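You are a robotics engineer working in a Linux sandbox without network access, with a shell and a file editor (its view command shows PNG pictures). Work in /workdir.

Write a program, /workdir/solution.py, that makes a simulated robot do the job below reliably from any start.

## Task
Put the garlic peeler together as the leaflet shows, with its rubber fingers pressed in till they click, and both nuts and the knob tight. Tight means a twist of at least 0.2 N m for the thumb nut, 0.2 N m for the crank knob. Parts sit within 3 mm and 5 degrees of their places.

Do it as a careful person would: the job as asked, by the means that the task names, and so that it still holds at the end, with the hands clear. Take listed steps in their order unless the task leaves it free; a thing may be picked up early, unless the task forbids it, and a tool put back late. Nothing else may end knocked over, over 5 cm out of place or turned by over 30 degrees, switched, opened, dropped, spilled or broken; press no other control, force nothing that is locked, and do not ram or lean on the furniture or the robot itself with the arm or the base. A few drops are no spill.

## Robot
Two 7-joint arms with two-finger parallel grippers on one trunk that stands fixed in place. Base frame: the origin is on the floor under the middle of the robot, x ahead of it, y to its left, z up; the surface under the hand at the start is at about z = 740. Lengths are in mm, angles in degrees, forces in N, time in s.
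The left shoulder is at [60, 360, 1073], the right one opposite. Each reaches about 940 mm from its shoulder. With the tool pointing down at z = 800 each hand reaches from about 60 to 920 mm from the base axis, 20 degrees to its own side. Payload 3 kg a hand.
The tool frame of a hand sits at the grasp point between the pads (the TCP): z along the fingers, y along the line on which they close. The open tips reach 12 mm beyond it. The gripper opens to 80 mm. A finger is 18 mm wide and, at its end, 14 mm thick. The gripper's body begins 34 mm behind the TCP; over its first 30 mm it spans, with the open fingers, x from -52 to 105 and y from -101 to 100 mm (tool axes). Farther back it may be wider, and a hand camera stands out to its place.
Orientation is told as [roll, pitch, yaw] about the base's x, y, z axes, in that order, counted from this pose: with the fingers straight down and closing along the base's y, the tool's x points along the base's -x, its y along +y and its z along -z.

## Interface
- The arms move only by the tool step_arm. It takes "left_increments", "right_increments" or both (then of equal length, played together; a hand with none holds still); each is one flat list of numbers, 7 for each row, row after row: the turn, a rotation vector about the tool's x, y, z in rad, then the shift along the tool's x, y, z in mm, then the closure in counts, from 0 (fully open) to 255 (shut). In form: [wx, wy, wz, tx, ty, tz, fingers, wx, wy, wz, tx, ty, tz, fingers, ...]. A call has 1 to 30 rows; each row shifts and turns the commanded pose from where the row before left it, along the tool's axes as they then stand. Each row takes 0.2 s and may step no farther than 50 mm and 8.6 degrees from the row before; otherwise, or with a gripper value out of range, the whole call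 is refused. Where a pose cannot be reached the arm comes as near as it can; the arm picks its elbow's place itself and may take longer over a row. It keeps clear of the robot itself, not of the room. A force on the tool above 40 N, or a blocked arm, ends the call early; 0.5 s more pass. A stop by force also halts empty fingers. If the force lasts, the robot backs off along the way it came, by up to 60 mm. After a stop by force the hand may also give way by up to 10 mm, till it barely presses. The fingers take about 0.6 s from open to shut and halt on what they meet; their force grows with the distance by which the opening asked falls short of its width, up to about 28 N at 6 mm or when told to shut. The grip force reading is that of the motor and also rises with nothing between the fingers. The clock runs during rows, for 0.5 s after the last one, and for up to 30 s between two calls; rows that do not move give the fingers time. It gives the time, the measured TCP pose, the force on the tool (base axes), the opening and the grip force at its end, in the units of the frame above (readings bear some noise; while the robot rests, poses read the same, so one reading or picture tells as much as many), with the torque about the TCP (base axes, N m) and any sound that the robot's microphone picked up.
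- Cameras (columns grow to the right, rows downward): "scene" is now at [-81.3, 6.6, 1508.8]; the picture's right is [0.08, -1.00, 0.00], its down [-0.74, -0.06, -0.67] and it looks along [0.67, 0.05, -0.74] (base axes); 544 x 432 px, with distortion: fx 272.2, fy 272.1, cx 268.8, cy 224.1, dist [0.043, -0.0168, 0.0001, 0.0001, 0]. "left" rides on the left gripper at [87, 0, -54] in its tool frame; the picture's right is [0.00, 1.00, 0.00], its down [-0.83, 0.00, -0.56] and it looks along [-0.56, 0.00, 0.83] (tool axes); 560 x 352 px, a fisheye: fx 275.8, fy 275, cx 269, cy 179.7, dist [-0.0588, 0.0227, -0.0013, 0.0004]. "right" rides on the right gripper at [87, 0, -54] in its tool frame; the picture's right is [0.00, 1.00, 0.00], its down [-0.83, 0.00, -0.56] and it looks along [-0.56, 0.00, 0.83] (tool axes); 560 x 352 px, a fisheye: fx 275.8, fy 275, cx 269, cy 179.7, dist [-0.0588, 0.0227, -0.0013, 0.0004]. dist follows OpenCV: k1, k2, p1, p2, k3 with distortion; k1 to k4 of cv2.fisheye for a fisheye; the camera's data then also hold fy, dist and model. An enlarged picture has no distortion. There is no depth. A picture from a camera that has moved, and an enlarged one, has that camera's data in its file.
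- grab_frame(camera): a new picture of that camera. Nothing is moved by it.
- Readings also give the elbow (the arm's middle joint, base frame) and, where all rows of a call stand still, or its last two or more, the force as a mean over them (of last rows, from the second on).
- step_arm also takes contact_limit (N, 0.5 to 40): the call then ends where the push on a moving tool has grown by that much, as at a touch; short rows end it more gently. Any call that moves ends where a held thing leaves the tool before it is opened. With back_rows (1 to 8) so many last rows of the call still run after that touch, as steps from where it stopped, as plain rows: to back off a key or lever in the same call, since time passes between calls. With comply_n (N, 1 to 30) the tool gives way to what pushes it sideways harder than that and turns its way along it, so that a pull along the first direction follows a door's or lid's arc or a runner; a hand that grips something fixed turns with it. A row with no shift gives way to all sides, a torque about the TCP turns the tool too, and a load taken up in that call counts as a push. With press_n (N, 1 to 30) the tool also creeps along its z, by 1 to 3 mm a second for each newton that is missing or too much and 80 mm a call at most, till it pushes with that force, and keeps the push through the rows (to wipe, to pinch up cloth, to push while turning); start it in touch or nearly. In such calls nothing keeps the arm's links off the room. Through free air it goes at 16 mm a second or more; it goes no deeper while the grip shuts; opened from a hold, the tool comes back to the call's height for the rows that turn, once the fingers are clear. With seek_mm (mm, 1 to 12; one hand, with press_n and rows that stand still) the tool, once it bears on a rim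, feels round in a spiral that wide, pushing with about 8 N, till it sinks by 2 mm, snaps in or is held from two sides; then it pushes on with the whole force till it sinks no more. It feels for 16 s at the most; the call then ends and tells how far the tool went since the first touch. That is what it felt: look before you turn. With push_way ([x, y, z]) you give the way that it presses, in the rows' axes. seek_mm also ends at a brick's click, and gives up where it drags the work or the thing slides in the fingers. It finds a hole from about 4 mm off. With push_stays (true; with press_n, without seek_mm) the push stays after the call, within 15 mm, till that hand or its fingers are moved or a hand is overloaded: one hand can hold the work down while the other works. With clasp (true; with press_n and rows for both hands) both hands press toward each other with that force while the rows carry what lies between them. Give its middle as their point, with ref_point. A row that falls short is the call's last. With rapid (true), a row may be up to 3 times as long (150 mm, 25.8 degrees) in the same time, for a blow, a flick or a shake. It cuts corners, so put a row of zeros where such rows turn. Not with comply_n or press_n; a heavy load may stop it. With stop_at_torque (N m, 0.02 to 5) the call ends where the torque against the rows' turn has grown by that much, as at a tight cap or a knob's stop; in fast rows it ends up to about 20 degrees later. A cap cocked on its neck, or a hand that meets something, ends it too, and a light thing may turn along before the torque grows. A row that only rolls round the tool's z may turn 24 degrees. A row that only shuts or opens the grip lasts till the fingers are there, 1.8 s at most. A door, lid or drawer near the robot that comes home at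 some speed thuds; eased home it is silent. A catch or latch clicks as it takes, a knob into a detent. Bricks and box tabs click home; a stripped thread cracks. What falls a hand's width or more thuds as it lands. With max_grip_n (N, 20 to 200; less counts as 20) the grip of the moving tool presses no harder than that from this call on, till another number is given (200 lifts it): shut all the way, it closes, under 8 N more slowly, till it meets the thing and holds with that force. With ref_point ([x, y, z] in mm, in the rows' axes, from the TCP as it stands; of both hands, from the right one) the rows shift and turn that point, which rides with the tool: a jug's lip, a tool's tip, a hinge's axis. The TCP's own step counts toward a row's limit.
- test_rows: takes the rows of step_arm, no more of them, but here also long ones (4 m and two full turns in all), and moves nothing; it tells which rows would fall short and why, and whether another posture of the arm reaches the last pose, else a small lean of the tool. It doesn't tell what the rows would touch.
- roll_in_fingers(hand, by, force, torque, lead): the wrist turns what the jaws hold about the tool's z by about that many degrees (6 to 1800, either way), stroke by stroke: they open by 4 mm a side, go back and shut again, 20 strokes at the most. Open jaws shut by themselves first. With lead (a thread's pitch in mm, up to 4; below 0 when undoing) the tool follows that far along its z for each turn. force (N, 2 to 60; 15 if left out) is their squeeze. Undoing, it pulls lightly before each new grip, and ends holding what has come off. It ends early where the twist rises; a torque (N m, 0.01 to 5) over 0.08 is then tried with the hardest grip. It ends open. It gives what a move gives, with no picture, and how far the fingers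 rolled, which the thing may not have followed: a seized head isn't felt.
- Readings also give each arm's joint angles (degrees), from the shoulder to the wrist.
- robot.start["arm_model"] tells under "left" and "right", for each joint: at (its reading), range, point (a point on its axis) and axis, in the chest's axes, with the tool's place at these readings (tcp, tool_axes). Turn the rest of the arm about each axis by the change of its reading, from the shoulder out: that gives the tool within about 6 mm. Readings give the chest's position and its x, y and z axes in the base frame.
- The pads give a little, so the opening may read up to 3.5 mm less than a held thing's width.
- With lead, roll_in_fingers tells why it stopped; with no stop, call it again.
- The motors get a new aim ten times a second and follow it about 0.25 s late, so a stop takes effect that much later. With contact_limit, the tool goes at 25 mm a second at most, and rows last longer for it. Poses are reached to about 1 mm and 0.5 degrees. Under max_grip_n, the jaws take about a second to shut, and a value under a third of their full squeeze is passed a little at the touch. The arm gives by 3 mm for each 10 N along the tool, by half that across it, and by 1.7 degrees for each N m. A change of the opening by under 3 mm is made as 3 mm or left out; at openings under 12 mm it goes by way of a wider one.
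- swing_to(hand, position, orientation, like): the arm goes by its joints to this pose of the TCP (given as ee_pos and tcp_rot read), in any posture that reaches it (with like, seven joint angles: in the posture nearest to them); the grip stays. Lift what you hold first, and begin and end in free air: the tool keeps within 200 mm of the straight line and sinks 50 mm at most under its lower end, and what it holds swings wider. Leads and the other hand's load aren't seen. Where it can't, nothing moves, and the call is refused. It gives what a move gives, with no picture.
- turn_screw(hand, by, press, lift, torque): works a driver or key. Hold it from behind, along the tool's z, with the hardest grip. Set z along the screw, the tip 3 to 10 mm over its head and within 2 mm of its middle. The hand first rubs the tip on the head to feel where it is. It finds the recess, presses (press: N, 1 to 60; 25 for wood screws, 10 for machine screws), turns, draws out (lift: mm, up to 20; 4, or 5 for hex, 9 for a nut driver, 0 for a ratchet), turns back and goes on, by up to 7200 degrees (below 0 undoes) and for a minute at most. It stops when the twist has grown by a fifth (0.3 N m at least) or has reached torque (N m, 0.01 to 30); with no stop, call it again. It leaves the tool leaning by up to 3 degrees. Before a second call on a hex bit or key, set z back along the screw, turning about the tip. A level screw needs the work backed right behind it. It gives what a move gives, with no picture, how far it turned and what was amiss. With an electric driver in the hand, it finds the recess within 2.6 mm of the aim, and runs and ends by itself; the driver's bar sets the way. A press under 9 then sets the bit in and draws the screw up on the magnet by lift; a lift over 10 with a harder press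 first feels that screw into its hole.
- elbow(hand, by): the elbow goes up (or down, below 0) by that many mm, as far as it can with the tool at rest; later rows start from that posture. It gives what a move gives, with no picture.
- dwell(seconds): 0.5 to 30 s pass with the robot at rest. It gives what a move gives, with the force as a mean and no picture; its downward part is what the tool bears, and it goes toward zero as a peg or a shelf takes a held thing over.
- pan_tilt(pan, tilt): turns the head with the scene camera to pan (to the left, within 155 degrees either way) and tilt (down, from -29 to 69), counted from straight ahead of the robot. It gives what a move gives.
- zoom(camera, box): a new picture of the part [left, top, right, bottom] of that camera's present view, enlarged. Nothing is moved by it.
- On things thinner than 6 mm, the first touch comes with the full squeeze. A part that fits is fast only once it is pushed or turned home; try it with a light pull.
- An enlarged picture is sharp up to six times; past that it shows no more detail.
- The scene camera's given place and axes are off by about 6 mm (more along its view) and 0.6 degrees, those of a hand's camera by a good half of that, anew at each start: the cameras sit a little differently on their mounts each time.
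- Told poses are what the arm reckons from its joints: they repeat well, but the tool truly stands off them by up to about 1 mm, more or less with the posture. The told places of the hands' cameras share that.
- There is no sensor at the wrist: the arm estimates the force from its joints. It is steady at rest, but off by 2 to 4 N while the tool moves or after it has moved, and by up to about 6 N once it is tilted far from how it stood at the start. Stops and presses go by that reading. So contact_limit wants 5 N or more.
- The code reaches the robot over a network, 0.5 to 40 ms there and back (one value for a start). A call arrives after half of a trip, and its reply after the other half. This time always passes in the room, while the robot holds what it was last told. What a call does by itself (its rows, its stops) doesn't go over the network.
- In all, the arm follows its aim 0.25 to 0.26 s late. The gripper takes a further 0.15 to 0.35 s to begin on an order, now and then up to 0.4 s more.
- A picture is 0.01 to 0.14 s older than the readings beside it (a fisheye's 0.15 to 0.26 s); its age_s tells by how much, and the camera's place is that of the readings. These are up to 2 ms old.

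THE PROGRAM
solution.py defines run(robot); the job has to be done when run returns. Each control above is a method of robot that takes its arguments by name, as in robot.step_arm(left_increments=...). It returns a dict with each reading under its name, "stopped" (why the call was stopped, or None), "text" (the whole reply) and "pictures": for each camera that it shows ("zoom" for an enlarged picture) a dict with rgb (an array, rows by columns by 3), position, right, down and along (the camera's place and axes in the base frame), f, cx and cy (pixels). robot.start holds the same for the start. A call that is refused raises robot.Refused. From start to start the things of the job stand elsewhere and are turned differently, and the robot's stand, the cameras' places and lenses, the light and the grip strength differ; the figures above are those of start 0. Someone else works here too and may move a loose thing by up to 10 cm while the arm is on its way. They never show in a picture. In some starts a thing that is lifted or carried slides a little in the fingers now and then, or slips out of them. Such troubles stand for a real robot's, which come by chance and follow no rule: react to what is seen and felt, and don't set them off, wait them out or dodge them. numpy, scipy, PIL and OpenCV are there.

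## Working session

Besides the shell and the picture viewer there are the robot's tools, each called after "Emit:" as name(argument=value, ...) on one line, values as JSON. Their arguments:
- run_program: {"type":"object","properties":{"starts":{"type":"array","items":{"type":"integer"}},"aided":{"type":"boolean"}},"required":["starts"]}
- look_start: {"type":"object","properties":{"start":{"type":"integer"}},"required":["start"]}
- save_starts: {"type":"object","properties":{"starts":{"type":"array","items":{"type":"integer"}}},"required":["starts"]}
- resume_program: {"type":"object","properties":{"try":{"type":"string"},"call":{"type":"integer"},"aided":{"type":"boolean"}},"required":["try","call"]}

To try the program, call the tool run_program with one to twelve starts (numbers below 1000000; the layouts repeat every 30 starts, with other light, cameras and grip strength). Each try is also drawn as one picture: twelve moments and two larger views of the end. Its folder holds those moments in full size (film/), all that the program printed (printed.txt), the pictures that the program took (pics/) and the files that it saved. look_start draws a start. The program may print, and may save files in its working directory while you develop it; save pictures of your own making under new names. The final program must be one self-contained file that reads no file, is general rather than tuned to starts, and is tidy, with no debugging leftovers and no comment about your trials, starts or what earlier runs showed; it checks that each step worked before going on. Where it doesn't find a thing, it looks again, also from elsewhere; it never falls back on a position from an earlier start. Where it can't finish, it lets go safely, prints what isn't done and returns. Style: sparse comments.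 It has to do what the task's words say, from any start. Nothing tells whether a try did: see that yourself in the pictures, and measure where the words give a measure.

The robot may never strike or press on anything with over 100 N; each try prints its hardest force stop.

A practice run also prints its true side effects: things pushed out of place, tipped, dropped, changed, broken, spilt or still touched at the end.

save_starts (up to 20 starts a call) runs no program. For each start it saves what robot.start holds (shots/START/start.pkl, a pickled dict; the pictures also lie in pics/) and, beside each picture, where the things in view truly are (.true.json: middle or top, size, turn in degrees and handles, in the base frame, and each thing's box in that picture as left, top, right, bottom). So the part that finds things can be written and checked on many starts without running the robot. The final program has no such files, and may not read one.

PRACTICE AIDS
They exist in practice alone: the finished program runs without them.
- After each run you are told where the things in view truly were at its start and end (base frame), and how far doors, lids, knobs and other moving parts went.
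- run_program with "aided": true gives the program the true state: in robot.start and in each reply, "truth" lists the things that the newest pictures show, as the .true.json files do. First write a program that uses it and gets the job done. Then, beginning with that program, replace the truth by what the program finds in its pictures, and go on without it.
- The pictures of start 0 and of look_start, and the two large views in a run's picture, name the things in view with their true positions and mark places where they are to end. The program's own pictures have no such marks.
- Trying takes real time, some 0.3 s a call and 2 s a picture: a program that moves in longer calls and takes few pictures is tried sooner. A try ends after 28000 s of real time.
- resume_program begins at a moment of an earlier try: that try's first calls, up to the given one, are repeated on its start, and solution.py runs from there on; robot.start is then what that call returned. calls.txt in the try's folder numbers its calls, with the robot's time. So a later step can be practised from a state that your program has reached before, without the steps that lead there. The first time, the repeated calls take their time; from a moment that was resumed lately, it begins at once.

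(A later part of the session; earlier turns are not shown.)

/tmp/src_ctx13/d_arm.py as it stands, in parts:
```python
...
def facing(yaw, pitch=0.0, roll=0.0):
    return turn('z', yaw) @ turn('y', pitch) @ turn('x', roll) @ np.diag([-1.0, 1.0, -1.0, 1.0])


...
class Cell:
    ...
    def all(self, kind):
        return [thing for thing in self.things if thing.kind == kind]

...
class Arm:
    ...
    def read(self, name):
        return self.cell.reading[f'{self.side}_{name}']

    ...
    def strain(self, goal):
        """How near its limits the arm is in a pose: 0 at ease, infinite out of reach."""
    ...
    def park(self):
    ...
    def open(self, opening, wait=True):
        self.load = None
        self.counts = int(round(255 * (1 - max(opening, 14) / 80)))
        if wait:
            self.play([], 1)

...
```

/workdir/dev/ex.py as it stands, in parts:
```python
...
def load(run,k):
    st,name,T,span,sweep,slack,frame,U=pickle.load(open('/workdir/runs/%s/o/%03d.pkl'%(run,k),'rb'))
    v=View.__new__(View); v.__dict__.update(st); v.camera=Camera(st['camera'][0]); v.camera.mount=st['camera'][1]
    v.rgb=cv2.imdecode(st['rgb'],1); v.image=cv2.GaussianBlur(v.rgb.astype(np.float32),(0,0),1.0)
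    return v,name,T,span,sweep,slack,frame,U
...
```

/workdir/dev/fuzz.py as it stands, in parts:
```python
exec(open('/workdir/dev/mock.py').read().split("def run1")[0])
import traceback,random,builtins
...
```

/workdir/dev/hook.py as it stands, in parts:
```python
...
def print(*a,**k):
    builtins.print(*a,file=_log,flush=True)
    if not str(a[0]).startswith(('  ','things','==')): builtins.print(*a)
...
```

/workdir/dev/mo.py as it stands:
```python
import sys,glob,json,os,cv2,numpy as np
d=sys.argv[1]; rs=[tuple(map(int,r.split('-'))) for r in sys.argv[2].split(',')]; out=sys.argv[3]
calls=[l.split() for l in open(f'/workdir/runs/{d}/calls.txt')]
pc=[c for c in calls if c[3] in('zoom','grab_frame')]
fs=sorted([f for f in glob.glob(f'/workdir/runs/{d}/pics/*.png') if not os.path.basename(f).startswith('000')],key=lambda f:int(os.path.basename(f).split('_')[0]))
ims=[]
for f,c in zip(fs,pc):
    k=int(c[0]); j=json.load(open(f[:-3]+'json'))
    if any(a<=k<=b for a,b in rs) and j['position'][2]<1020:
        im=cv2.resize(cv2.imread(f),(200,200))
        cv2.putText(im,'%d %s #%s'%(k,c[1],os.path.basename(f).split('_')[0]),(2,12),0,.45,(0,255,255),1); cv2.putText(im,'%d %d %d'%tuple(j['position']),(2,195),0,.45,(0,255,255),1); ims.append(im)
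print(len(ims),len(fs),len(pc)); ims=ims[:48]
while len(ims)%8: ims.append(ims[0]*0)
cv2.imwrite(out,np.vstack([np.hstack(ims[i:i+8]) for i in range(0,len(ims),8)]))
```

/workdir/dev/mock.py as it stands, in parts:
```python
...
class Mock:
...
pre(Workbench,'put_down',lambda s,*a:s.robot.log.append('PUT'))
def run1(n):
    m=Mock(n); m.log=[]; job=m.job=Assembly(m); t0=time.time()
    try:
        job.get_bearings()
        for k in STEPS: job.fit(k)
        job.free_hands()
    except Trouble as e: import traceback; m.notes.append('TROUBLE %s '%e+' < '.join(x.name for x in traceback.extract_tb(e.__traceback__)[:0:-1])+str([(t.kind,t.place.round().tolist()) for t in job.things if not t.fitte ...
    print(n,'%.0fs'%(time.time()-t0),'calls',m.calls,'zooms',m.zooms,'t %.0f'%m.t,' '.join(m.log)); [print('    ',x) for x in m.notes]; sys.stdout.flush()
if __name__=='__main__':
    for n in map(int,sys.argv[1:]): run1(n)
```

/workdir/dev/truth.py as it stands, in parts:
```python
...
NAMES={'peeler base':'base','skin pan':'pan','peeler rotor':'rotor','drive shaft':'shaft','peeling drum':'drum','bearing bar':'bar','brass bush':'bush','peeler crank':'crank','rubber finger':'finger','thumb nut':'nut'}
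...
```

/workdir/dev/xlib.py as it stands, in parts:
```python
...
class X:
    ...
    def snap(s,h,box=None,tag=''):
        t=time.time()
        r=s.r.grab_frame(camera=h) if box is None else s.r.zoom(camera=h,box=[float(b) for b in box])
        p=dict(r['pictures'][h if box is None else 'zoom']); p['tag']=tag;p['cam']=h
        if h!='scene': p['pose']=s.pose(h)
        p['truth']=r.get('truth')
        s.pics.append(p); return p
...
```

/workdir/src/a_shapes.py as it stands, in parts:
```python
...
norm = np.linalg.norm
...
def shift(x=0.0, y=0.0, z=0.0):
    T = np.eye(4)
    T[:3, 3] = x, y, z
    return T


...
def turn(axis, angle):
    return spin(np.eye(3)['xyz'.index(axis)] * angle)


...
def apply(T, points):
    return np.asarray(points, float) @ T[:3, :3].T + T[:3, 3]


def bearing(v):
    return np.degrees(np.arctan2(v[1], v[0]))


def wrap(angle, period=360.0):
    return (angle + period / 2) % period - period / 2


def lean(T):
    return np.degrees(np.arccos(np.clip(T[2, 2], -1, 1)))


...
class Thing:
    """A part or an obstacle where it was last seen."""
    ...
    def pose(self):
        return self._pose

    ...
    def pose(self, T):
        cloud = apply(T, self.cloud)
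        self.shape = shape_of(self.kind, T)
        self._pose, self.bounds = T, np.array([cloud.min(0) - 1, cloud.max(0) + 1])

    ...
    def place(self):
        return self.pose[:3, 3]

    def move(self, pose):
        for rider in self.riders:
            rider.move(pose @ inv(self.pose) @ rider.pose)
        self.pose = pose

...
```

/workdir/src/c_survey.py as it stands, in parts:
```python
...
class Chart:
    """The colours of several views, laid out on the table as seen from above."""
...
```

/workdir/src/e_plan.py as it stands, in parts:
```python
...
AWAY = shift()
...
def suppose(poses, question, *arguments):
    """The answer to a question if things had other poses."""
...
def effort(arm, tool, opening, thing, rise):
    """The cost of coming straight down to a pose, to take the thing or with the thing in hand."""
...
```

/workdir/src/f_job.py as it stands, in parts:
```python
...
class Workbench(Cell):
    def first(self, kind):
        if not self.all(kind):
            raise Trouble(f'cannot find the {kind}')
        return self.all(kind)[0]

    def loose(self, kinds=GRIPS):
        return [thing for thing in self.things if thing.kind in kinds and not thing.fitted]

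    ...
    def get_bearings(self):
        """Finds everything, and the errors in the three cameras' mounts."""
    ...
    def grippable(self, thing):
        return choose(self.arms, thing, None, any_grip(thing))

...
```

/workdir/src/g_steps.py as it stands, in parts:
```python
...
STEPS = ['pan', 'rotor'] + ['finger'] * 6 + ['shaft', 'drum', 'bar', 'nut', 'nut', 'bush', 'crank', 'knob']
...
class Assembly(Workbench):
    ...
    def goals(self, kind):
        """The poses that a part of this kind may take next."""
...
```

View /workdir/v/a.png

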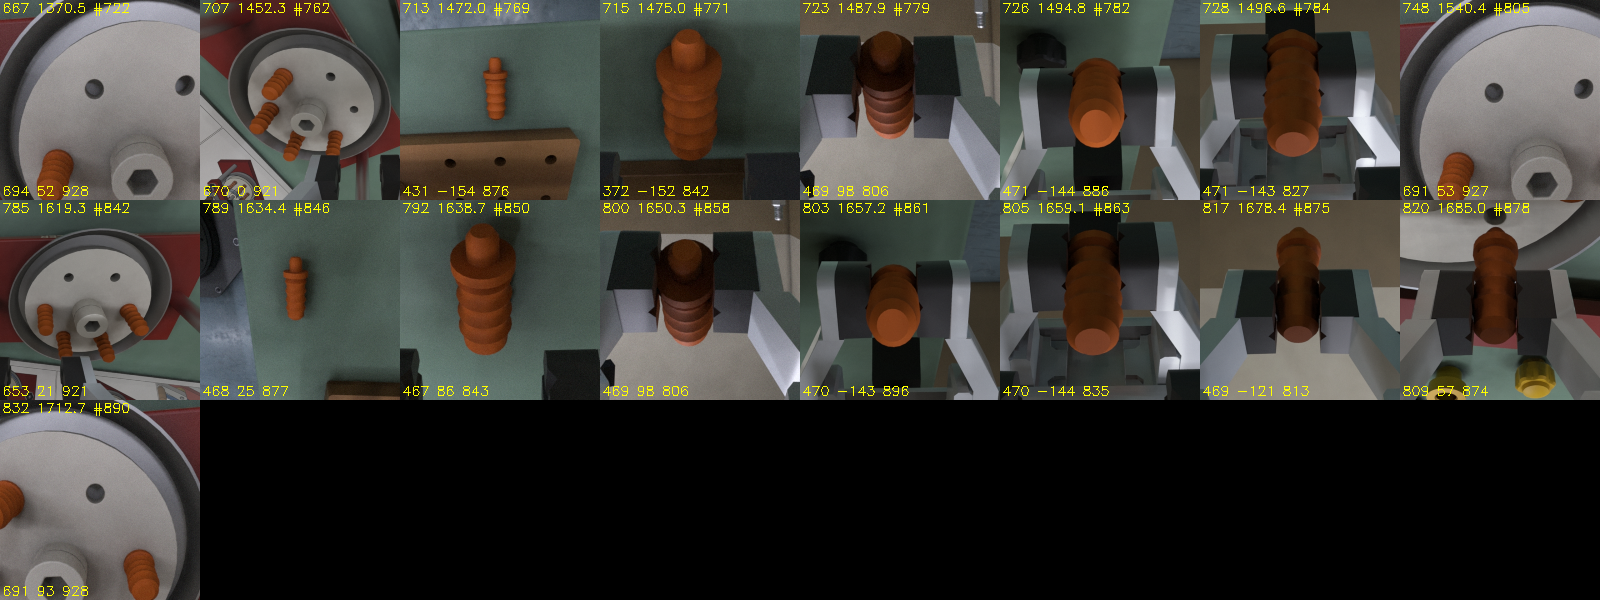

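View /workdir/v/c.png

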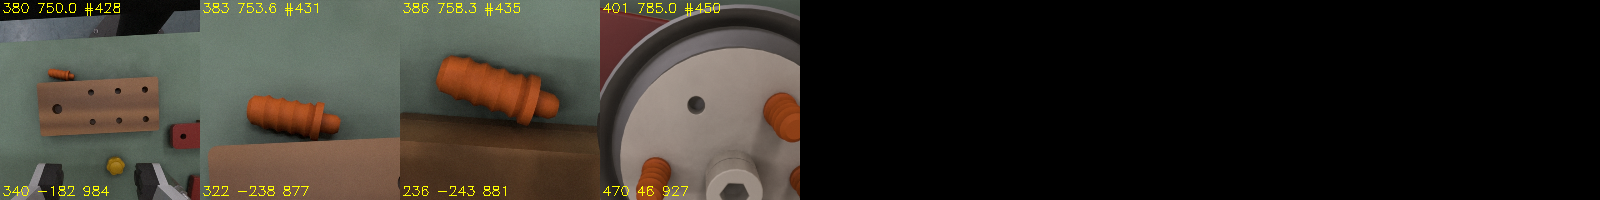

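```bash
cd /workdir; python dev/mo.py 045_start26 150-215,330-500 v/a.png; sed -n '185,207p;355,374p;405,424p;460,478p' runs/045_start26/calls.txt | awk '{printf "%s %s %s;",$1,$2,substr($4,1,4)}'; echo; python - <<'E'
import glob,json,os
d='045_start26'
calls=[l.split() for l in open(f'/workdir/runs/{d}/calls.txt')]
pc=[c for c in calls if c[3] in('zoom','grab_frame')]
fs=sorted([f for f in glob.glob(f'/workdir/runs/{d}/pics/*.png') if not os.path.basename(f).startswith('000')],key=lambda f:int(os.path.basename(f).split('_')[0]))
print([c[0] for f,c in zip(fs,pc) if 1020<json.load(open(f[:-3]+'json'))['position'][2]<1100 and int(c[0])<760])
E
```

```text
22 392 392
185 341.8 zoom;186 343.9 elbo;187 345.7 step;188 345.7 zoom;189 347.5 step;190 348.6 step;191 350.8 step;192 351.9 step;193 352.9 step;194 354.4 step;195 356.0 step;196 357.1 elbo;197 359.6 step;198 360.4 step;199 361.3 step;200 362.2 elbo;201 368.4 step;202 375.1 step;203 375.1 zoom;204 384.5 step;205 385.5 pan_;206 386.6 dwel;207 386.6 grab;355 687.9 step;356 690.6 step;357 691.5 step;358 692.7 step;359 694.2 step;360 701.2 step;361 701.2 zoom;362 703.5 step;363 703.5 zoom;364 705.3 step;365 705.3 zoom;366 717.0 step;367 719.3 step;368 721.0 elbo;369 727.6 step;370 727.6 zoom;371 736.7 step;372 737.7 pan_;373 738.7 dwel;374 738.8 grab;405 807.0 zoom;406 809.9 step;407 810.0 zoom;408 811.8 step;409 813.0 step;410 814.1 step;411 816.3 step;412 817.4 step;413 818.4 step;414 820.0 step;415 820.8 step;416 821.7 step;417 827.5 step;418 834.1 step;419 834.2 zoom;420 843.4 step;421 844.7 step;422 845.7 pan_;423 846.8 dwel;424 846.8 grab;460 920.8 elbo;461 922.6 step;462 922.6 zoom;463 924.5 step;464 926.6 step;465 927.7 step;466 928.7 step;467 930.2 step;468 931.1 step;469 931.9 step;470 932.8 step;471 938.6 step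;472 945.2 step;473 945.3 zoom;474 949.0 elbo;475 955.6 step;476 956.7 pan_;477 957.7 dwel;478 957.8 grab;
['21', '216', '383', '385', '387', '389', '394', '397', '399', '401', '434', '436', '438', '440', '447', '449', '451', '453', '488', '490', '492', '494', '501', '503', '505', '507', '564', '567', '569', '571', '576', '578', '580', '582', '682', '684', '686', '688', '693', '696', '698', '700']
```

View /workdir/v/a.png

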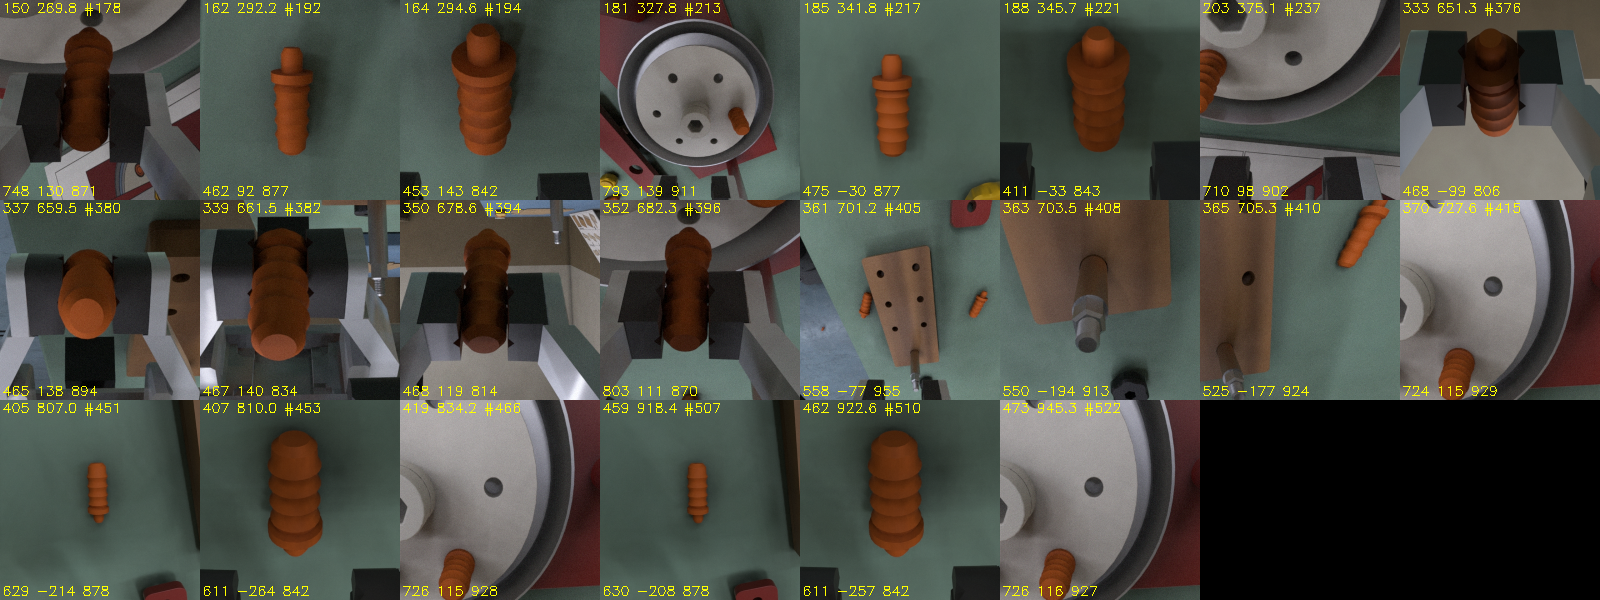

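```bash
cd /workdir; cp -r src /tmp/src_ctx14; python - <<'E'
s=open('dev/mock.py').read()
s=s.replace("def run1(n):",'''def snap(job,n,noise=0,seed=0):
    """moves the surveyed things to their true places"""
    tr=json.load(open(f'/workdir/shots/{n}/pics/000_scene.true.json')); tr=tr if isinstance(tr,list) else tr['things']
    rng=np.random.default_rng(seed); A=[];B=[]; done=[]
    for t in job.things:
        c=[x for x in tr if NAMES.get(x['name'])==t.kind]
        p=apply(t.pose,(0,0,20) if t.kind=='finger' else (32,0,0) if t.kind=='crank' else (0,0,0))[:2]
        c=sorted(c,key=lambda x:norm(p-x['centre'][:2]))
        if c and norm(p-c[0]['centre'][:2])<45: A.append([*p,1]); B.append(c[0]['centre'][:2]-p); done.append((t,B[-1],c[0]))
    M=np.linalg.lstsq(np.array(A),np.array(B),rcond=None)[0]; D={id(t):(d,x) for t,d,x in done}
    for t in job.things:
        if t.kind in('rails','shaft'): continue
        d,x=D.get(id(t),(np.array([*t.place[:2],1])@M,None))
        if t.kind=='block' and id(t.riders[0]) in D: d=D[id(t.riders[0])][0]
        T=shift(*(d+rng.normal(0,noise,2)))@t.pose
        if t.kind in('base','bar') and x: T=T@turn('z',wrap(x['yaw']-bearing(T[:,0]),180))
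        t.move(T@turn('z',rng.normal(0,noise/3) if t.kind!='finger' else 0)); t.origin=t.pose
def begin(n,noise=0,seed=0):
    m=Mock(n); m.log=[]; job=m.job=Assembly(m); f=f'/tmp/bear{n}.pkl'
    if os.path.exists(f):
        th,tab=pickle.load(open(f,'rb')); job.things=[Thing(k,p) for k,p,r in th]; job.top=Chart.__new__(Chart); job.top.table=tab
        for t,(k,p,r) in zip(job.things,th): t.riders=[job.things[i] for i in r]
        for a in job.arms: a.park()
    else:
        job.get_bearings(); pickle.dump(([(t.kind,t.pose,[job.things.index(r) for r in t.riders]) for t in job.things],job.top.table),open(f,'wb'))
    snap(job,n,noise,seed); m.notes=[]; return m,job
def run1(n,noise=0,seed=0):''').replace('''    m=Mock(n); m.log=[]; job=m.job=Assembly(m); t0=time.time()
    try:
        job.get_bearings()
''','''    m,job=begin(n,noise,seed); t0=time.time()
    try:
''').replace("[print('    ',x) for x in m.notes]","[print('    ',x) for x in m.notes if not x.endswith(('press_home','slide<let_go'))]").replace("    for n in map(int,sys.argv[1:]): run1(n)","    for a in sys.argv[1:]: run1(*[int(v) for v in a.split(':')])")
open('dev/mock.py','w').write(s)
E
cat > /tmp/t27.py <<'E'
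exec(open('/workdir/dev/mock.py').read().split("def run1")[0])
for n in map(int,sys.argv[1:]):
    m,job=begin(n); b=job.first('base'); print(n,b.place,[ (l.place,bearing(l.pose[:,0])) for l in job.all('leaflet')])
    for a in range(0,360,30):
        p=b.place[:2]+41*np.array([np.cos(np.radians(a)),np.sin(np.radians(a))])
        print(a,p,[ '%.1f %.1f'%(min(arm.strain(shift(*p,802)@facing(y)) for y in range(0,360,15)),min(effort(arm,shift(*p,804)@facing(y),24,None,36) for y in range(0,360,15))) for arm in job.arms])
E
cat > /tmp/t24.py <<'E'
exec(open('/workdir/dev/mock.py').read().split("def run1")[0])
m,job=begin(24); bar=job.first('bar'); P0=bar.pose
def sh(p): return p and (p.arm.side,round(p.cost,1),p.grip.tool[:3,3].round(),round(180-lean(p.grip.tool)))
for dx in (-6,-3,0,3,6):
    bar.move(shift(dx)@P0)
    earlier={p:job.goals(p.kind)[0] for p in job.loose(STEPS[:STEPS.index('bar')])}
    alone={p:AWAY for p in job.loose() if p is not bar}|earlier
    print(dx,'now',sh(job.grippable(bar)),'later',sh(suppose(alone,job.grippable,bar)),sh(suppose(alone,job.planner,bar,job.arms)))
E
(timeout 200 python /tmp/t27.py 27 26 > /tmp/o1.txt 2>&1 &); timeout 200 python /tmp/t24.py; sleep 25; cat /tmp/o1.txt
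```

```text
-6 now ('left', np.float64(0.4), array([ 0.,  0., 13.]), 0) later ('left', np.float64(2.5), array([40.,  0., 16.]), 30) ('left', np.float64(3.5), array([40.,  0., 16.]), 30)
-3 now ('left', np.float64(0.5), array([ 0.,  0., 13.]), 0) later ('left', np.float64(2.8), array([40.,  0., 16.]), 30) ('left', np.float64(3.8), array([40.,  0., 16.]), 30)
0 now ('left', np.float64(0.8), array([ 0.,  0., 13.]), 0) later ('left', np.float64(4.5), array([40.,  0., 16.]), 30) ('left', np.float64(5.4), array([40.,  0., 16.]), 30)
3 now ('left', np.float64(2.0), array([20.,  0., 15.]), 12) later None None
6 now ('left', np.float64(4.0), array([-40.,   0.,  16.]), 30) later None None
```

```bash
cd /workdir; cat src/c_survey.py | sed -n 1,75p; grep -n "def on_table" -A8 src/c_survey.py; grep -n "class Trouble" -A22 src/a_shapes.py
```

```text
# ---------------------------------------------------------------- finding things on the table

TABLE_TOP = (3.0, 3.0, 0.3, 0.01, 0.01, 10.0)
# colours, the height at which they show, and the patch they make: half length, half width, radius, bore
PATCHES = {
    'base': (('red',), 8, 115, 70, 0, 0),
    'bar': (('red',), 17, 113, 23, 0, 0),
    'block': (('wood',), 12, 90, 45, 0, 0),
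    'rotor': (('white',), 8, 0, 0, 62, 0),
    'pan': (('grey',), 22, 0, 0, 77, 0),
    'drum': (('blue',), 70, 0, 0, 70, 63),
    'finger': (('orange',), 7, 12, 0, 7.5, 0),
    'knob': (('yellow',), 10, 0, 0, 15, 0),
    'bush': (('brass', 'yellow'), 11, 0, 0, 15, 0),
    'nut': (('black',), 8, 0, 0, 14, 0),
    'crank': (('wood',), 30, 0, 0, 12, 0),
    'shaft': (('grey', 'white'), 7, 33, 0, 7, 0),
    'rails': (('wood',), 3, 55, 0, 6, 0),
}


def tones(image):
    """Logarithmic brightness, redness and blueness."""
    r, g, b = np.moveaxis(np.log(image + 4), -1, 0)
    return np.stack([g, r - g, b - g], -1)


def table_tone(views):
    seen = np.vstack([tones(view.image[::6, ::6]).reshape(-1, 3) for view in views])
    green = -seen[:, 1] - seen[:, 2]
    green[(seen[:, 1] > 0) | (seen[:, 2] > 0.06)] = -1
    return np.median(seen[green >= min(0.2, np.percentile(green, 90))], 0)


def colour_masks(image, table):
    light, red, blue = np.moveaxis(tones(image) - table, -1, 0)
    plain = (red > 0.11) & (red < 0.33) & (blue > -0.08) & (blue < 0.3)
    golden = (red > 0.15) & (red < 0.56) & (blue < -0.55)
    return {
        'table': (np.abs(red) < 0.1) & (np.abs(blue) < 0.1) & (light > -0.55),
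        'white': plain & (light > 0.12),
        'grey': plain & (light <= 0.12) & (light > -0.72),
        'black': (light <= -0.72) & (red > 0.05) & (red < 0.33) & (blue > -0.05),
        'red': (red > 0.8) & (blue > -0.2),
        'orange': (red > 0.63) & (blue < -0.3),
        'wood': (red > 0.36) & (red <= 0.63) & (blue < -0.14) & (blue > -0.45),
        'yellow': golden & (light > -0.15),
        'brass': golden & (light <= 0.05),
        'blue': (red < -0.2) & (blue > 0.35),
    }


class Chart:
    """The colours of several views, laid out on the table as seen from above."""
    STEP, FAR, LEFT, SIZE = 2.0, 1060.0, 800.0, (800, 470)

    def __init__(self, views):
        self.views = views
        self.fallen = set()
        tone = table_tone(views)
        self.masks = [colour_masks(view.image, tone) for view in views]
        for view, masks in zip(views, self.masks):
            for cover in view.blind:
                self.blank(masks, cover[0], masks, 12)
        self.places = self.points(np.stack(np.meshgrid(*map(np.arange, self.SIZE)), -1), 0)
        self.unlikely = 0.0
        bare = (self.level(['table'], 0) > 0.5).astype(np.uint8)
        wide = cv2.findNonZero(cv2.morphologyEx(bare, cv2.MORPH_OPEN, np.ones((21, 21))))
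        self.table = np.zeros(self.SIZE[::-1], np.uint8)
        if wide is not None:
            cv2.fillConvexPoly(self.table, cv2.convexHull(wide), 1)

    @staticmethod
89:    def on_table(self, points):
90-        cells = ((self.FAR, self.LEFT) - points[:, :2]) / self.STEP
91-        return self.table[tuple(cells.clip(0, np.subtract(self.table.shape, 1)).astype(int).T)].all()
92-
93-    def level(self, colours, height):
94-        origin, across, down = self.points([(0, 0), (1, 0), (0, 1)], height)
95-        out = np.zeros(self.SIZE[::-1], np.float32)
96-        for view, masks in zip(self.views, self.masks):
97-            K = np.array([[view.f, 0, view.centre[0]], [0, view.f, view.centre[1]], [0, 0, 1]])
20:class Trouble(Exception):
21-    """A step did not work out."""
22-
23-
24-class Stuck(Trouble):
25-    """There is no way to move a thing as matters stand."""
26-
27-
28-class Lost(Trouble):
29-    """A thing is not where it was."""
30-
31-    def __init__(self, thing, what):
32-        super().__init__(f'the {thing.kind} {what}')
33-        self.thing = thing
34-
35-
36-# ---------------------------------------------------------------- geometry
37-
38-def shift(x=0.0, y=0.0, z=0.0):
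39-    T = np.eye(4)
40-    T[:3, 3] = x, y, z
41-    return T
42-
```

```bash
cat /tmp/o1.txt; cat /tmp/ed.py
```

```text
27 [762.  39. 740.] [(array([875.6,  30.6, 740. ]), np.float64(0.6160599083992224))]
0 [803.  39.] ['inf inf', 'inf inf']
30 [797.5  59.5] ['0.6 0.8', 'inf inf']
60 [782.5  74.5] ['0.1 0.4', 'inf inf']
90 [762.  80.] ['0.0 0.4', 'inf inf']
120 [741.5  74.5] ['0.0 0.2', 'inf inf']
150 [726.5  59.5] ['0.0 0.2', '0.3 0.5']
180 [721.  39.] ['0.0 0.2', '0.1 0.3']
210 [726.5  18.5] ['0.0 0.2', '0.0 0.2']
240 [741.5   3.5] ['0.0 0.3', '0.1 0.3']
270 [762.  -2.] ['0.4 0.6', '0.3 0.7']
300 [782.5   3.5] ['1.7 1.9', 'inf inf']
330 [797.5  18.5] ['inf inf', 'inf inf']
26 [761.  76. 740.] [(array([882.2,   5.3, 740. ]), np.float64(-7.4314079711725185))]
0 [802.  76.] ['0.5 0.7', 'inf inf']
30 [796.5  96.5] ['0.2 0.4', 'inf inf']
60 [781.5 111.5] ['0.0 0.3', 'inf inf']
90 [761. 117.] ['0.0 0.5', 'inf inf']
120 [740.5 111.5] ['0.0 0.3', 'inf inf']
150 [725.5  96.5] ['0.0 0.2', 'inf inf']
180 [720.  76.] ['0.0 0.2', '0.4 0.6']
210 [725.5  55.5] ['0.0 0.2', '0.2 0.4']
240 [740.5  40.5] ['0.0 0.2', '0.4 0.6']
270 [761.  35.] ['0.1 0.4', '1.5 1.9']
300 [781.5  40.5] ['0.3 0.5', 'inf inf']
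330 [796.5  55.5] ['0.6 0.8', 'inf inf']
def sub(f,a,b,n=1):
    s=open(f).read(); assert s.count(a)==n,(f,a,s.count(a)); open(f,'w').write(s.replace(a,b))
def between(f,a,b,new):
    s=open(f).read(); i=s.index(a); j=s.index(b,i+1) if b else len(s); open(f,'w').write(s[:i]+new+s[j:])
A,B,C,D,E,F,G=('/workdir/src/%s.py'%n for n in('a_shapes','b_vision','c_survey','d_arm','e_plan','f_job','g_steps'))
```

```bash
cd /workdir; cat dev/hook.py | head -70; grep -h "grasp" runs/04[0-4]_start*/log.txt | grep finger | head -5; grep -c "" runs/044_start136/log.txt
```

```text
# ======== DEV HOOKS
import os, pickle, json, time, traceback
from scipy.spatial.transform import Rotation
np.set_printoptions(suppress=True, linewidth=160, precision=2)
class _D: n=0; k=0; t0=time.time(); job=None; truth=None; keys=0; known={}; sv=0
def _desc(T): return '%s yaw %.1f lean %.1f'%(T[:3,3].round(1),bearing(T[:,2] if 60<lean(T)<120 else T[:,0]),lean(T))
def _name(shape): return next((k for k,s in SHAPES.items() if s is shape),'?')
def _truth(tr):
    for t in (tr if isinstance(tr,list) else tr.get('things',[])):
        p=np.array(t.get('centre') or t.get('top') or (0,0,0),float); n=t.get('name'); old=_D.known.setdefault(n,[])
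        held=[a.load for a in _D.job.arms if a.load] if _D.job else []
        if not any(norm(p-q)<3 for q in old) and not any(norm(h.place-p)<70 for h in held):
            if _D.n>12: print('  TRUTH',{k:v for k,v in t.items() if k not in('box','handles','size')})
            old.append(p)
class _Robot:
    def __init__(s,r): s.r=r; s.start=r.start; s.Refused=r.Refused; _D.truth=r.start.get('truth')
    def __getattr__(s,name):
        def f(**a):
            out=getattr(s.r,name)(**a); _D.n+=1
            if out.get('truth'): _truth(out['truth'])
            if name=='roll_in_fingers' and not _D.keys: _D.keys=1; print('  keys',[k for k in out if 'left' not in k and 'right' not in k])
            if name in('zoom','grab_frame'): return out
            h=a.get('hand') or ('left' if 'left_increments' in a else 'right')
            extra=[l for l in out['text'].split('\n') if not l.startswith(('t:','left','right','chest','head pan','stops so far'))]
            opts={k:v for k,v in a.items() if 'increments' not in k}
            if VERBOSE or extra or out['stopped'] or (opts and name!='pan_tilt'):
                if 'stop_at_torque' in a: extra.append('M%s'%out[h+'_moment'])
                e=(np.array(out[h+'_ee_pos'])-_D.job.arms[h=='right'].aim[:3,3]).round(1).tolist() if _D.job else ''
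                print(('  #%d t%.0f %s %s %s p%s e%s F%s w%.1f %s %s'%(_D.n,out['t'],name.replace('step_arm',''),h[0],opts or '',out[h+'_ee_pos'],e,np.round(out[h+'_force']).astype(int).tolist(),out[h+'_grip_width'],np.round(out[h+'_joint angles']).astype(int).tolist() if VERBOSE and len(a.get(h+'_increments',''))>70 and not opts or name in('elbow','swing_to','roll_in_fingers') else '',' | '.join(extra))).replace(', ',' '))
            return out
        return f
def _save(view,shape,T,T0,label):
    im=np.clip(view.rgb*1.3,0,255).astype(np.uint8)
    for u in view.outline(shape,T,200)[1]: cv2.circle(im,(int(u[0]*8),int(u[1]*8)),8,(0,255,255),-1,cv2.LINE_AA,3)
    cv2.putText(im,label,(4,16),0,.55,(255,255,255),2); cv2.putText(im,label,(4,16),0,.55,(0,0,0),1)
    os.makedirs('o',exist_ok=True); cv2.imwrite('o/%03d.jpg'%_D.k,im[...,::-1])
_locate=locate
def locate(view,shape,T,span,sweep,slack,frame=None):
    U,share=_locate(view,shape,T,span,sweep,slack,frame)
    if view.camera.name!='scene':
        _D.k+=1; F=shift(*apply(T,shape.centre)) if frame is None else frame
        d=inv(F)@U@inv(T)@F; who=traceback.extract_stack()[-2].name.strip('<>')
        if who=='genexpr': who='spot'
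        _save(view,shape,U,T,'%d %s %s %s %.2f'%(_D.k,view.camera.name,who,_name(shape),share))
        st=dict(view.__dict__); st.pop('image'); st['camera']=(view.camera.name,view.camera.mount); st['rgb']=cv2.imencode('.png',view.rgb)[1]
        pickle.dump((st,_name(shape),T,span,sweep,slack,frame,U),open('o/%03d.pkl'%_D.k,'wb'))
        print('  [%d] %s %s %s share %.2f d%s r%s -> %s'%(_D.k,view.camera.name[0],who,_name(shape),share,d[:3,3].round(1),Rotation.from_matrix(d[:3,:3]).as_rotvec(degrees=True).round(1),_desc(U)))
    return U,share
_refine=refine
def refine(views,shape,T,frame,slack,reach):
    U,share=_refine(views,shape,T,frame,slack,reach)
    if len(views)>1: print('      both %.2f d%s -> %s'%(share,(inv(frame)@U@inv(T)@frame)[:3,3].round(1),_desc(U)))
    return U,share
_calibrate=calibrate
def calibrate(camera,sightings,known=None):
    r=_calibrate(camera,sightings,known); m=camera.mount
    print('  calib',camera.name,'misfit %.2f'%r[0],m[:3,3],Rotation.from_matrix(m[:3,:3]).as_rotvec(degrees=True),_desc(r[1])); return r
def _dump(job,step):
    th=job.things
    st=dict(step=step,call=_D.n,things=[(t.kind,t.pose.tolist(),t.fitted,[th.index(r) for r in t.riders if r in th]) for t in th],seen=[t.seen for t in th],scene=job.scene.mount.tolist(),
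        arms=[(a.camera.mount.tolist(),a.eye.tolist(),a.counts,a.parked,a.home.tolist()) for a in job.arms],table=cv2.convexHull(cv2.findNonZero(job.top.table)).tolist(),
        start={k:job.robot.start[k] for k in('arm_model','chest position')},lens=[{k:np.array(v).tolist() for k,v in a.lens.items() if k!='rgb'} for a in job.arms])
    json.dump(st,open('state%02d.json'%step,'w'))
def _load(robot,st):
    robot.start=dict(robot.start); robot.start.update(st['start'])
    robot.start['pictures']={s:dict(l,rgb=np.zeros((352,560,3),np.uint8)) for s,l in zip(('left','right'),st['lens'])}; robot.start['pictures']['scene']=dict(position=[-81,7,1509])
    job=Assembly(robot); _D.n=st['call']
    job.things=[Thing(k,np.array(p)) for k,p,f,r in st['things']]
  > grasp finger [ 608. -146.  749.] w13.2/14.0 cost 0.0 gap 25.5
  > grasp finger [ 504. -289.  749.] w13.2/14.0 cost 0.0 gap 26.7
  > grasp finger [302.  62. 748.] w13.5/14.0 cost 0.0 gap 28.0
  > grasp finger [647.  31. 782.] w13.2/15.0 cost 0.9 gap 1.6
  > grasp finger [410.  29. 748.] w13.2/14.0 cost 0.0 gap 23.3
513
```

```bash
cd /workdir; grep -H "> grasp finger" runs/0[234]*_start*/log.txt | grep "/40.0" | sed 's/runs.//; s/.log.txt//' ; echo; grep -H "> grasp finger" runs/0[34]*_start*/log.txt | grep -v "/40.0\|/14.0\|/15.0" | sed 's/runs.//; s/.log.txt//' | tail -12; sed -n 70,140p dev/hook.py | cut -c1-220
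```

```text
026_start0:  > grasp finger [ 442. -156.  749.] w37.4/40.0 cost 2.7 gap 5.3
026_start0:  > grasp finger [ 454. -334.  748.] w37.8/40.0 cost 1.2 gap 28.0
026_start3:  > grasp finger [673.  21. 749.] w37.5/40.0 cost 2.4 gap 4.5
026_start5:  > grasp finger [613. -61. 748.] w37.8/40.0 cost 0.3 gap 17.3
027_start4:  > grasp finger [ 654. -294.  748.] w37.0/40.0 cost 3.3 gap 3.8
027_start4:  > grasp finger [ 554. -161.  748.] w37.8/40.0 cost 1.2 gap 5.1
027_start6:  > grasp finger [ 554. -256.  747.] w37.6/40.0 cost 0.8 gap -1.0
027_start6:  > grasp finger [ 553. -193.  746.] w37.6/40.0 cost 0.3 gap -1.0
027_start7:  > grasp finger [ 654. -330.  748.] w37.8/40.0 cost 1.2 gap 2.1
027_start7:  > grasp finger [ 506. -183.  747.] w37.8/40.0 cost 1.8 gap 4.5
027_start8:  > grasp finger [636. 257. 748.] w37.7/40.0 cost 0.3 gap 24.6
027_start8:  > grasp finger [ 450. -104.  748.] w37.4/40.0 cost 2.7 gap 4.3
027_start8:  > grasp finger [ 566. -133.  748.] w35.9/40.0 cost 3.0 gap 2.8
027_start9:  > grasp finger [ 306. -166.  748.] w37.8/40.0 cost 0.3 gap 12.9
027_start9:  > grasp finger [ 445. -178.  748.] w37.5/40.0 cost 2.7 gap 5.0
027_start9:  > grasp finger [483. -65. 748.] w37.8/40.0 cost 0.3 gap 2.3
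027_start9:  > grasp finger [525. -50. 748.] w37.8/40.0 cost 2.4 gap 3.3
029_start11:  > grasp finger [ 440. -271.  748.] w37.2/40.0 cost 0.3 gap 14.4
029_start11:  > grasp finger [ 333. -147.  748.] w37.2/40.0 cost 0.3 gap 3.9
029_start11:  > grasp finger [ 430. -230.  748.] w37.2/40.0 cost 2.3 gap 1.8
029_start12:  > grasp finger [ 437. -328.  748.] w37.2/40.0 cost 1.4 gap 3.0
029_start14:  > grasp finger [ 504. -170.  748.] w37.3/40.0 cost 0.3 gap 8.5
029_start9:  > grasp finger [ 306. -166.  748.] w37.8/40.0 cost 0.3 gap 13.4
029_start9:  > grasp finger [ 445. -178.  748.] w37.5/40.0 cost 2.7 gap 4.9
031_start11:  > grasp finger [ 440. -270.  749.] w37.2/40.0 cost 0.3 gap 13.3
031_start11:  > grasp finger [ 334. -146.  749.] w37.2/40.0 cost 0.3 gap 3.4
031_start11:  > grasp finger [ 314. -222.  748.] w37.2/40.0 cost 1.8 gap 2.9
031_start11:  > grasp finger [ 430. -229.  748.] w37.0/40.0 cost 2.1 gap 4.2
031_start15:  > grasp finger [ 506. -289.  748.] w37.7/40.0 cost 2.4 gap 11.8
031_start15:  > grasp finger [ 611. -146.  748.] w37.7/40.0 cost 1.5 gap 2.1
031_start17:  > grasp finger [711.  17. 748.] w37.4/40.0 cost 1.8 gap 15.3
031_start17:  > grasp finger [ 489. -129.  748.] w36.5/40.0 cost 3.3 gap 1.8
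031_start19:  > grasp finger [ 321. -239.  747.] w37.7/40.0 cost 0.8 gap 3.9
031_start9:  > grasp finger [ 306. -167.  748.] w37.8/40.0 cost 0.3 gap 13.2
031_start9:  > grasp finger [ 446. -178.  748.] w37.5/40.0 cost 2.7 gap 5.5
031_start9:  > grasp finger [484. -65. 748.] w37.8/40.0 cost 0.3 gap 1.9
034_start15:  > grasp finger [ 610. -145.  749.] w37.4/40.0 cost 1.5 gap 2.9
034_start15:  > grasp finger [ 506. -289.  748.] w37.7/40.0 cost 2.4 gap 12.0
034_start16:  > grasp finger [492. -13. 747.] w37.0/40.0 cost 0.3 gap 6.9
034_start30:  > grasp finger [ 455. -335.  749.] w37.5/40.0 cost 1.2 gap 28.0
034_start30:  > grasp finger [ 444. -157.  749.] w37.0/40.0 cost 2.7 gap 4.0
034_start30:  > grasp finger [ 575. -138.  749.] w35.0/40.0 cost 3.5 gap 2.8
034_start33:  > grasp finger [674.  21. 749.] w37.1/40.0 cost 2.1 gap 2.7
034_start35:  > grasp finger [613. -60. 748.] w37.4/40.0 cost 0.3 gap 16.3
034_start36:  > grasp finger [ 553. -193.  748.] w37.5/40.0 cost 0.3 gap 4.6
034_start36:  > grasp finger [ 555. -259.  748.] w37.6/40.0 cost 0.8 gap 3.0
034_start37:  > grasp finger [ 504. -183.  748.] w37.5/40.0 cost 1.8 gap 2.4
034_start37:  > grasp finger [ 656. -331.  748.] w36.7/40.0 cost 3.9 gap 3.0
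034_start38:  > grasp finger [ 450. -103.  748.] w37.3/40.0 cost 2.7 gap 5.1
035_start64:  > grasp finger [ 656. -293.  748.] w36.8/40.0 cost 3.3 gap 3.5
035_start64:  > grasp finger [ 555. -160.  747.] w37.4/40.0 cost 2.7 gap 4.8
035_start67:  > grasp finger [ 654. -332.  747.] w37.8/40.0 cost 1.7 gap 3.1
035_start67:  > grasp finger [ 503. -184.  748.] w37.8/40.0 cost 1.8 gap 1.3
036_start39:  > grasp finger [ 445. -179.  748.] w37.0/40.0 cost 2.7 gap 3.9
036_start39:  > grasp finger [483. -65. 748.] w37.5/40.0 cost 0.3 gap 2.6
036_start41:  > grasp finger [ 440. -271.  748.] w37.5/40.0 cost 0.9 gap 9.4
036_start41:  > grasp finger [ 334. -147.  748.] w37.4/40.0 cost 0.3 gap 3.3
036_start41:  > grasp finger [ 429. -230.  748.] w37.4/40.0 cost 2.3 gap 2.0
036_start42:  > grasp finger [ 335. -367.  749.] w37.3/40.0 cost 3.0 gap 4.3
036_start42:  > grasp finger [ 436. -327.  749.] w37.5/40.0 cost 1.4 gap 1.2
036_start44:  > grasp finger [ 506. -170.  747.] w38.0/40.0 cost 0.3 gap 5.5
036_start45:  > grasp finger [ 505. -289.  748.] w37.6/40.0 cost 2.4 gap 12.3
036_start45:  > grasp finger [ 613. -148.  748.] w37.3/40.0 cost 2.1 gap 0.7
036_start46:  > grasp finger [319. -92. 748.] w37.1/40.0 cost 1.7 gap 20.8
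036_start47:  > grasp finger [712.  17. 748.] w38.0/40.0 cost 0.3 gap 6.7
036_start47:  > grasp finger [ 487. -129.  748.] w37.4/40.0 cost 2.7 gap 4.8
037_start49:  > grasp finger [ 281. -195.  748.] w37.7/40.0 cost 0.9 gap 2.5
037_start49:  > grasp finger [ 319. -241.  748.] w37.7/40.0 cost 1.7 gap 3.1
037_start60:  > grasp finger [ 455. -333.  748.] w37.5/40.0 cost 0.3 gap 28.0
037_start60:  > grasp finger [ 445. -157.  748.] w37.0/40.0 cost 2.7 gap 2.8
037_start62:  > grasp finger [ 574. -245.  748.] w37.4/40.0 cost 0.9 gap 6.8
037_start63:  > grasp finger [673.  21. 747.] w37.4/40.0 cost 1.8 gap 7.8
037_start65:  > grasp finger [614. -61. 748.] w37.2/40.0 cost 0.3 gap 16.0
037_start66:  > grasp finger [ 552. -194.  748.] w37.2/40.0 cost 0.3 gap 4.2
037_start66:  > grasp finger [ 554. -257.  746.] w37.2/40.0 cost 0.8 gap 2.1
037_start68:  > grasp finger [422.  -9. 749.] w37.7/40.0 cost 0.3 gap 10.4
037_start68:  > grasp finger [ 450. -102.  749.] w37.3/40.0 cost 2.7 gap 4.8
037_start68:  > grasp finger [ 565. -133.  748.] w35.6/40.0 cost 3.0 gap 3.0
037_start69:  > grasp finger [ 307. -168.  747.] w37.2/40.0 cost 2.6 gap 24.1
037_start69:  > grasp finger [483. -65. 747.] w37.8/40.0 cost 0.3 gap -0.8
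037_start71:  > grasp finger [ 441. -272.  748.] w37.4/40.0 cost 0.3 gap 11.6
037_start71:  > grasp finger [ 334. -147.  748.] w37.4/40.0 cost 0.3 gap 3.6
037_start71:  > grasp finger [ 312. -222.  748.] w37.4/40.0 cost 1.8 gap 3.1
037_start71:  > grasp finger [ 430. -231.  749.] w37.0/40.0 cost 2.1 gap 4.4
037_start72:  > grasp finger [ 335. -366.  748.] w37.7/40.0 cost 1.5 gap 2.0
037_start72:  > grasp finger [ 435. -326.  748.] w37.7/40.0 cost 1.4 gap 2.4
037_start73:  > grasp finger [ 321. -329.  748.] w37.8/40.0 cost 2.4 gap 2.7
038_start101:  > grasp finger [ 440. -272.  748.] w37.2/40.0 cost 0.3 gap 14.5
038_start101:  > grasp finger [ 333. -148.  748.] w37.2/40.0 cost 0.3 gap 4.0
038_start101:  > grasp finger [ 312. -220.  748.] w37.2/40.0 cost 1.8 gap 3.7
038_start101:  > grasp finger [ 430. -230.  748.] w36.9/40.0 cost 2.6 gap 4.4
038_start74:  > grasp finger [ 504. -171.  749.] w37.8/40.0 cost 0.3 gap 9.7
038_start75:  > grasp finger [ 506. -289.  747.] w36.8/40.0 cost 2.6 gap 11.1
038_start75:  > grasp finger [ 611. -145.  747.] w37.6/40.0 cost 1.5 gap 1.2
038_start77:  > grasp finger [713.  17. 748.] w37.8/40.0 cost 0.3 gap 6.6
038_start77:  > grasp finger [ 488. -129.  748.] w37.5/40.0 cost 2.7 gap 4.7
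038_start79:  > grasp finger [ 321. -239.  747.] w37.4/40.0 cost 0.8 gap 3.8
038_start94:  > grasp finger [ 655. -294.  748.] w36.5/40.0 cost 3.3 gap 3.3
038_start94:  > grasp finger [ 554. -161.  748.] w37.6/40.0 cost 1.2 gap 4.3
038_start97:  > grasp finger [ 504. -181.  748.] w37.6/40.0 cost 1.8 gap 3.2
038_start98:  > grasp finger [ 450. -103.  748.] w37.0/40.0 cost 2.7 gap 4.8
042_start99:  > grasp finger [633. 161. 781.] w37.2/40.0 cost 0.8 gap -2.7
043_start104:  > grasp finger [ 504. -170.  748.] w38.0/40.0 cost 0.3 gap 9.4
043_start104:  > grasp finger [ 436. -333.  749.] w38.0/40.0 cost 0.3 gap 13.5
043_start106:  > grasp finger [319. -93. 748.] w37.7/40.0 cost 1.7 gap 20.2
043_start107:  > grasp finger [713.  17. 748.] w37.6/40.0 cost 0.3 gap 4.8
043_start107:  > grasp finger [ 487. -128.  748.] w37.2/40.0 cost 2.7 gap 4.9
043_start108:  > grasp finger [ 500. -309.  748.] w37.5/40.0 cost 0.3 gap 3.3
043_start109:  > grasp finger [ 320. -240.  748.] w38.1/40.0 cost 0.8 gap 4.0
043_start109:  > grasp finger [410. 118. 747.] w38.1/40.0 cost 0.3 gap 2.2
043_start120:  > grasp finger [ 456. -335.  748.] w37.4/40.0 cost 1.2 gap 28.0
043_start120:  > grasp finger [ 445. -157.  748.] w37.0/40.0 cost 2.7 gap 3.4
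043_start121:  > grasp finger [572. -38. 748.] w37.3/40.0 cost 3.0 gap 1.2
043_start124:  > grasp finger [ 657. -294.  748.] w37.1/40.0 cost 3.3 gap 3.8
043_start124:  > grasp finger [ 556. -160.  748.] w37.7/40.0 cost 1.2 gap 4.3
043_start126:  > grasp finger [ 551. -193.  748.] w37.2/40.0 cost 0.3 gap 4.3
043_start126:  > grasp finger [ 555. -256.  748.] w37.2/40.0 cost 1.7 gap 4.4
043_start127:  > grasp finger [ 506. -181.  748.] w37.4/40.0 cost 1.8 gap 3.2
044_start129:  > grasp finger [ 308. -168.  748.] w36.9/40.0 cost 2.6 gap 23.1
044_start129:  > grasp finger [ 446. -179.  748.] w37.2/40.0 cost 0.9 gap 4.6
044_start131:  > grasp finger [ 440. -271.  748.] w37.6/40.0 cost 0.3 gap 12.7
044_start131:  > grasp finger [ 333. -147.  748.] w37.8/40.0 cost 0.3 gap 3.8
044_start131:  > grasp finger [ 312. -220.  748.] w37.8/40.0 cost 1.8 gap 4.0
044_start131:  > grasp finger [ 430. -231.  748.] w37.6/40.0 cost 2.3 gap 1.6
044_start137:  > grasp finger [713.  19. 747.] w37.6/40.0 cost 0.3 gap 6.4
044_start137:  > grasp finger [ 487. -128.  748.] w37.3/40.0 cost 2.7 gap 4.9
044_start156:  > grasp finger [ 553. -193.  748.] w37.8/40.0 cost 0.3 gap 6.0
044_start156:  > grasp finger [ 553. -258.  748.] w37.8/40.0 cost 1.7 gap 4.7

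036_start41:  > grasp finger [ 314. -209.  748.] w12.7/27.7 cost 3.1 gap 10.4
036_start43:  > grasp finger [ 290. -278.  748.] w12.8/20.4 cost 2.5 gap 5.4
036_start46:  > grasp finger [542. -13. 748.] w12.5/27.7 cost 3.7 gap -4.2
038_start76:  > grasp finger [539. -15. 747.] w13.2/20.4 cost 2.0 gap 14.9
038_start92:  > grasp finger [ 564. -240.  747.] w13.1/27.7 cost 3.0 gap -1.1
038_start97:  > grasp finger [ 653. -324.  748.] w12.7/20.4 cost 1.7 gap 8.2
043_start106:  > grasp finger [615. -28. 748.] w12.6/20.4 cost 1.4 gap 9.2
043_start106:  > grasp finger [544. -15. 748.] w13.0/27.7 cost 3.1 gap -5.7
043_start122:  > grasp finger [ 673. -266.  748.] w13.3/20.4 cost 3.1 gap 3.5
043_start122:  > grasp finger [ 564. -240.  748.] w13.3/27.7 cost 3.0 gap -1.5
044_start136:  > grasp finger [314. -90. 748.] w12.9/20.4 cost 1.9 gap 13.1
044_start136:  > grasp finger [544. -15. 748.] w12.4/27.7 cost 3.7 gap -3.8
    job.things=[Thing(k,np.array(p)) for k,p,f,r in st['things']]
    for t,(k,p,f,r) in zip(job.things,st['things']): t.fitted=f; t.riders=[job.things[i] for i in r]
    for t,v in zip(job.things,st.get('seen',[])): t.seen=v
    job.scene.mount=np.array(st['scene'])
    for a,(m,e,c,p,h) in zip(job.arms,st['arms']): a.camera.mount=np.array(m); a.eyes=[np.array(e)]*20; a.counts=c; a.parked=p; a.home=np.array(h)
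    job.top=Chart.__new__(Chart); job.top.table=np.zeros(Chart.SIZE[::-1],np.uint8); cv2.fillConvexPoly(job.top.table,np.array(st['table'],np.int32),1)
    return job
import builtins
_log=open('log.txt','w')
def print(*a,**k):
    builtins.print(*a,file=_log,flush=True)
    if not str(a[0]).startswith(('  ','things','==')): builtins.print(*a)
def _wrap(cls,name,say):
    f=getattr(cls,name)
    def g(self,*a,**k):
        r=f(self,*a,**k); m=say(self,r,*a)
        if m: print('  >',m)
        return r
    setattr(cls,name,g)
def _left(arm,goal): return 'left %s tilt %.1f F%s'%(((arm.pose@arm.hold)[:3,3]-goal[:3,3]).round(1),lean(arm.pose@arm.hold@inv(goal)),arm.read('force'))
_wrap(Workbench,'lower',lambda s,r,arm,goal,c:'lower '+_left(arm,goal))
_wrap(Assembly,'press_home',lambda s,r,arm,goal:'pressed snap %s z %.1f F%s'%(s.snapped,(arm.load.place[2]-goal[2,3]) if arm.load else -99,arm.read('force')))
_wrap(Assembly,'tighten',lambda s,r,*a:'tighten %s'%r)
_wrap(Workbench,'grasp',lambda s,r,arm,th,grip,rise:'grasp %s %s w%.1f/%.1f cost %.1f gap %.1f'%(th.kind,th.origin[:3,3].round(),arm.width,grip.width,grip.cost,s.clearance(th.origin@grip.tool,grip.width+PLAY,[th])))
_wrap(Workbench,'put_down',lambda s,r,arm,goal:'put down at %s'%goal[:3,3].round())
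_wrap(Workbench,'look_around',lambda s,r:'things %s missing %s'%([(t.kind,t.place.round().astype(int).tolist()[:2]) for t in s.things if not t.fitted],s.missing()))
_sv=Workbench.scene_views
def _scene_views(self):
    vs=_sv(self); _D.sv+=1
    pickle.dump(dict(views=[dict(rgb=cv2.imencode('.png',v.rgb)[1],told=v.told,f=v.f,centre=v.centre) for v in vs],mount=self.scene.mount,things=[(t.kind,t.pose,t.fitted) for t in self.things]),open('survey%02d.pkl'%_D.s
    return vs
Workbench.scene_views=_scene_views
def _traced(f):
    def g(*a):
        try: return f(*a)
        except Exception as e:
            print('  !!',repr(e),' < '.join('%s:%d'%(x.name,x.lineno) for x in traceback.extract_tb(e.__traceback__)[:0:-1])); raise
    return g
def run(robot):
    robot=_Robot(robot)
    try:
        if STATE: job=_D.job=_load(robot,STATE)
        else:
            job=_D.job=Assembly(robot); job.persist(_traced(job.get_bearings))
        for i in range(STATE['step'] if STATE else 0,LAST):
            _dump(job,i); _D.step=i; print('== step',i,STEPS[i],'call',_D.n,'t %.0f'%job.reading['t'],'real %.0f'%(time.time()-_D.t0))
            if i in globals().get('SURVEYS',()): job.scene_views()
            job.persist(_traced(job.fit),STEPS[i])
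        _dump(job,LAST); job.persist(_traced(job.tidy_up)); job.free_hands(); print('all done, real %.0f'%(time.time()-_D.t0))
    except Exception:
        print('step',getattr(_D,'step',-1),traceback.format_exc()[-500:])

_travel=Arm.travel
def _trav(self,goal):
    try: _travel(self,goal)
    except Trouble as e:
        print('  travel failed: goal',self.coordinates(goal).round(),'at',self.coordinates(self.pose).round(),'joints',self.read('joint angles'),'strain %.2f'%self.strain(goal)); raise
Arm.travel=_trav
```

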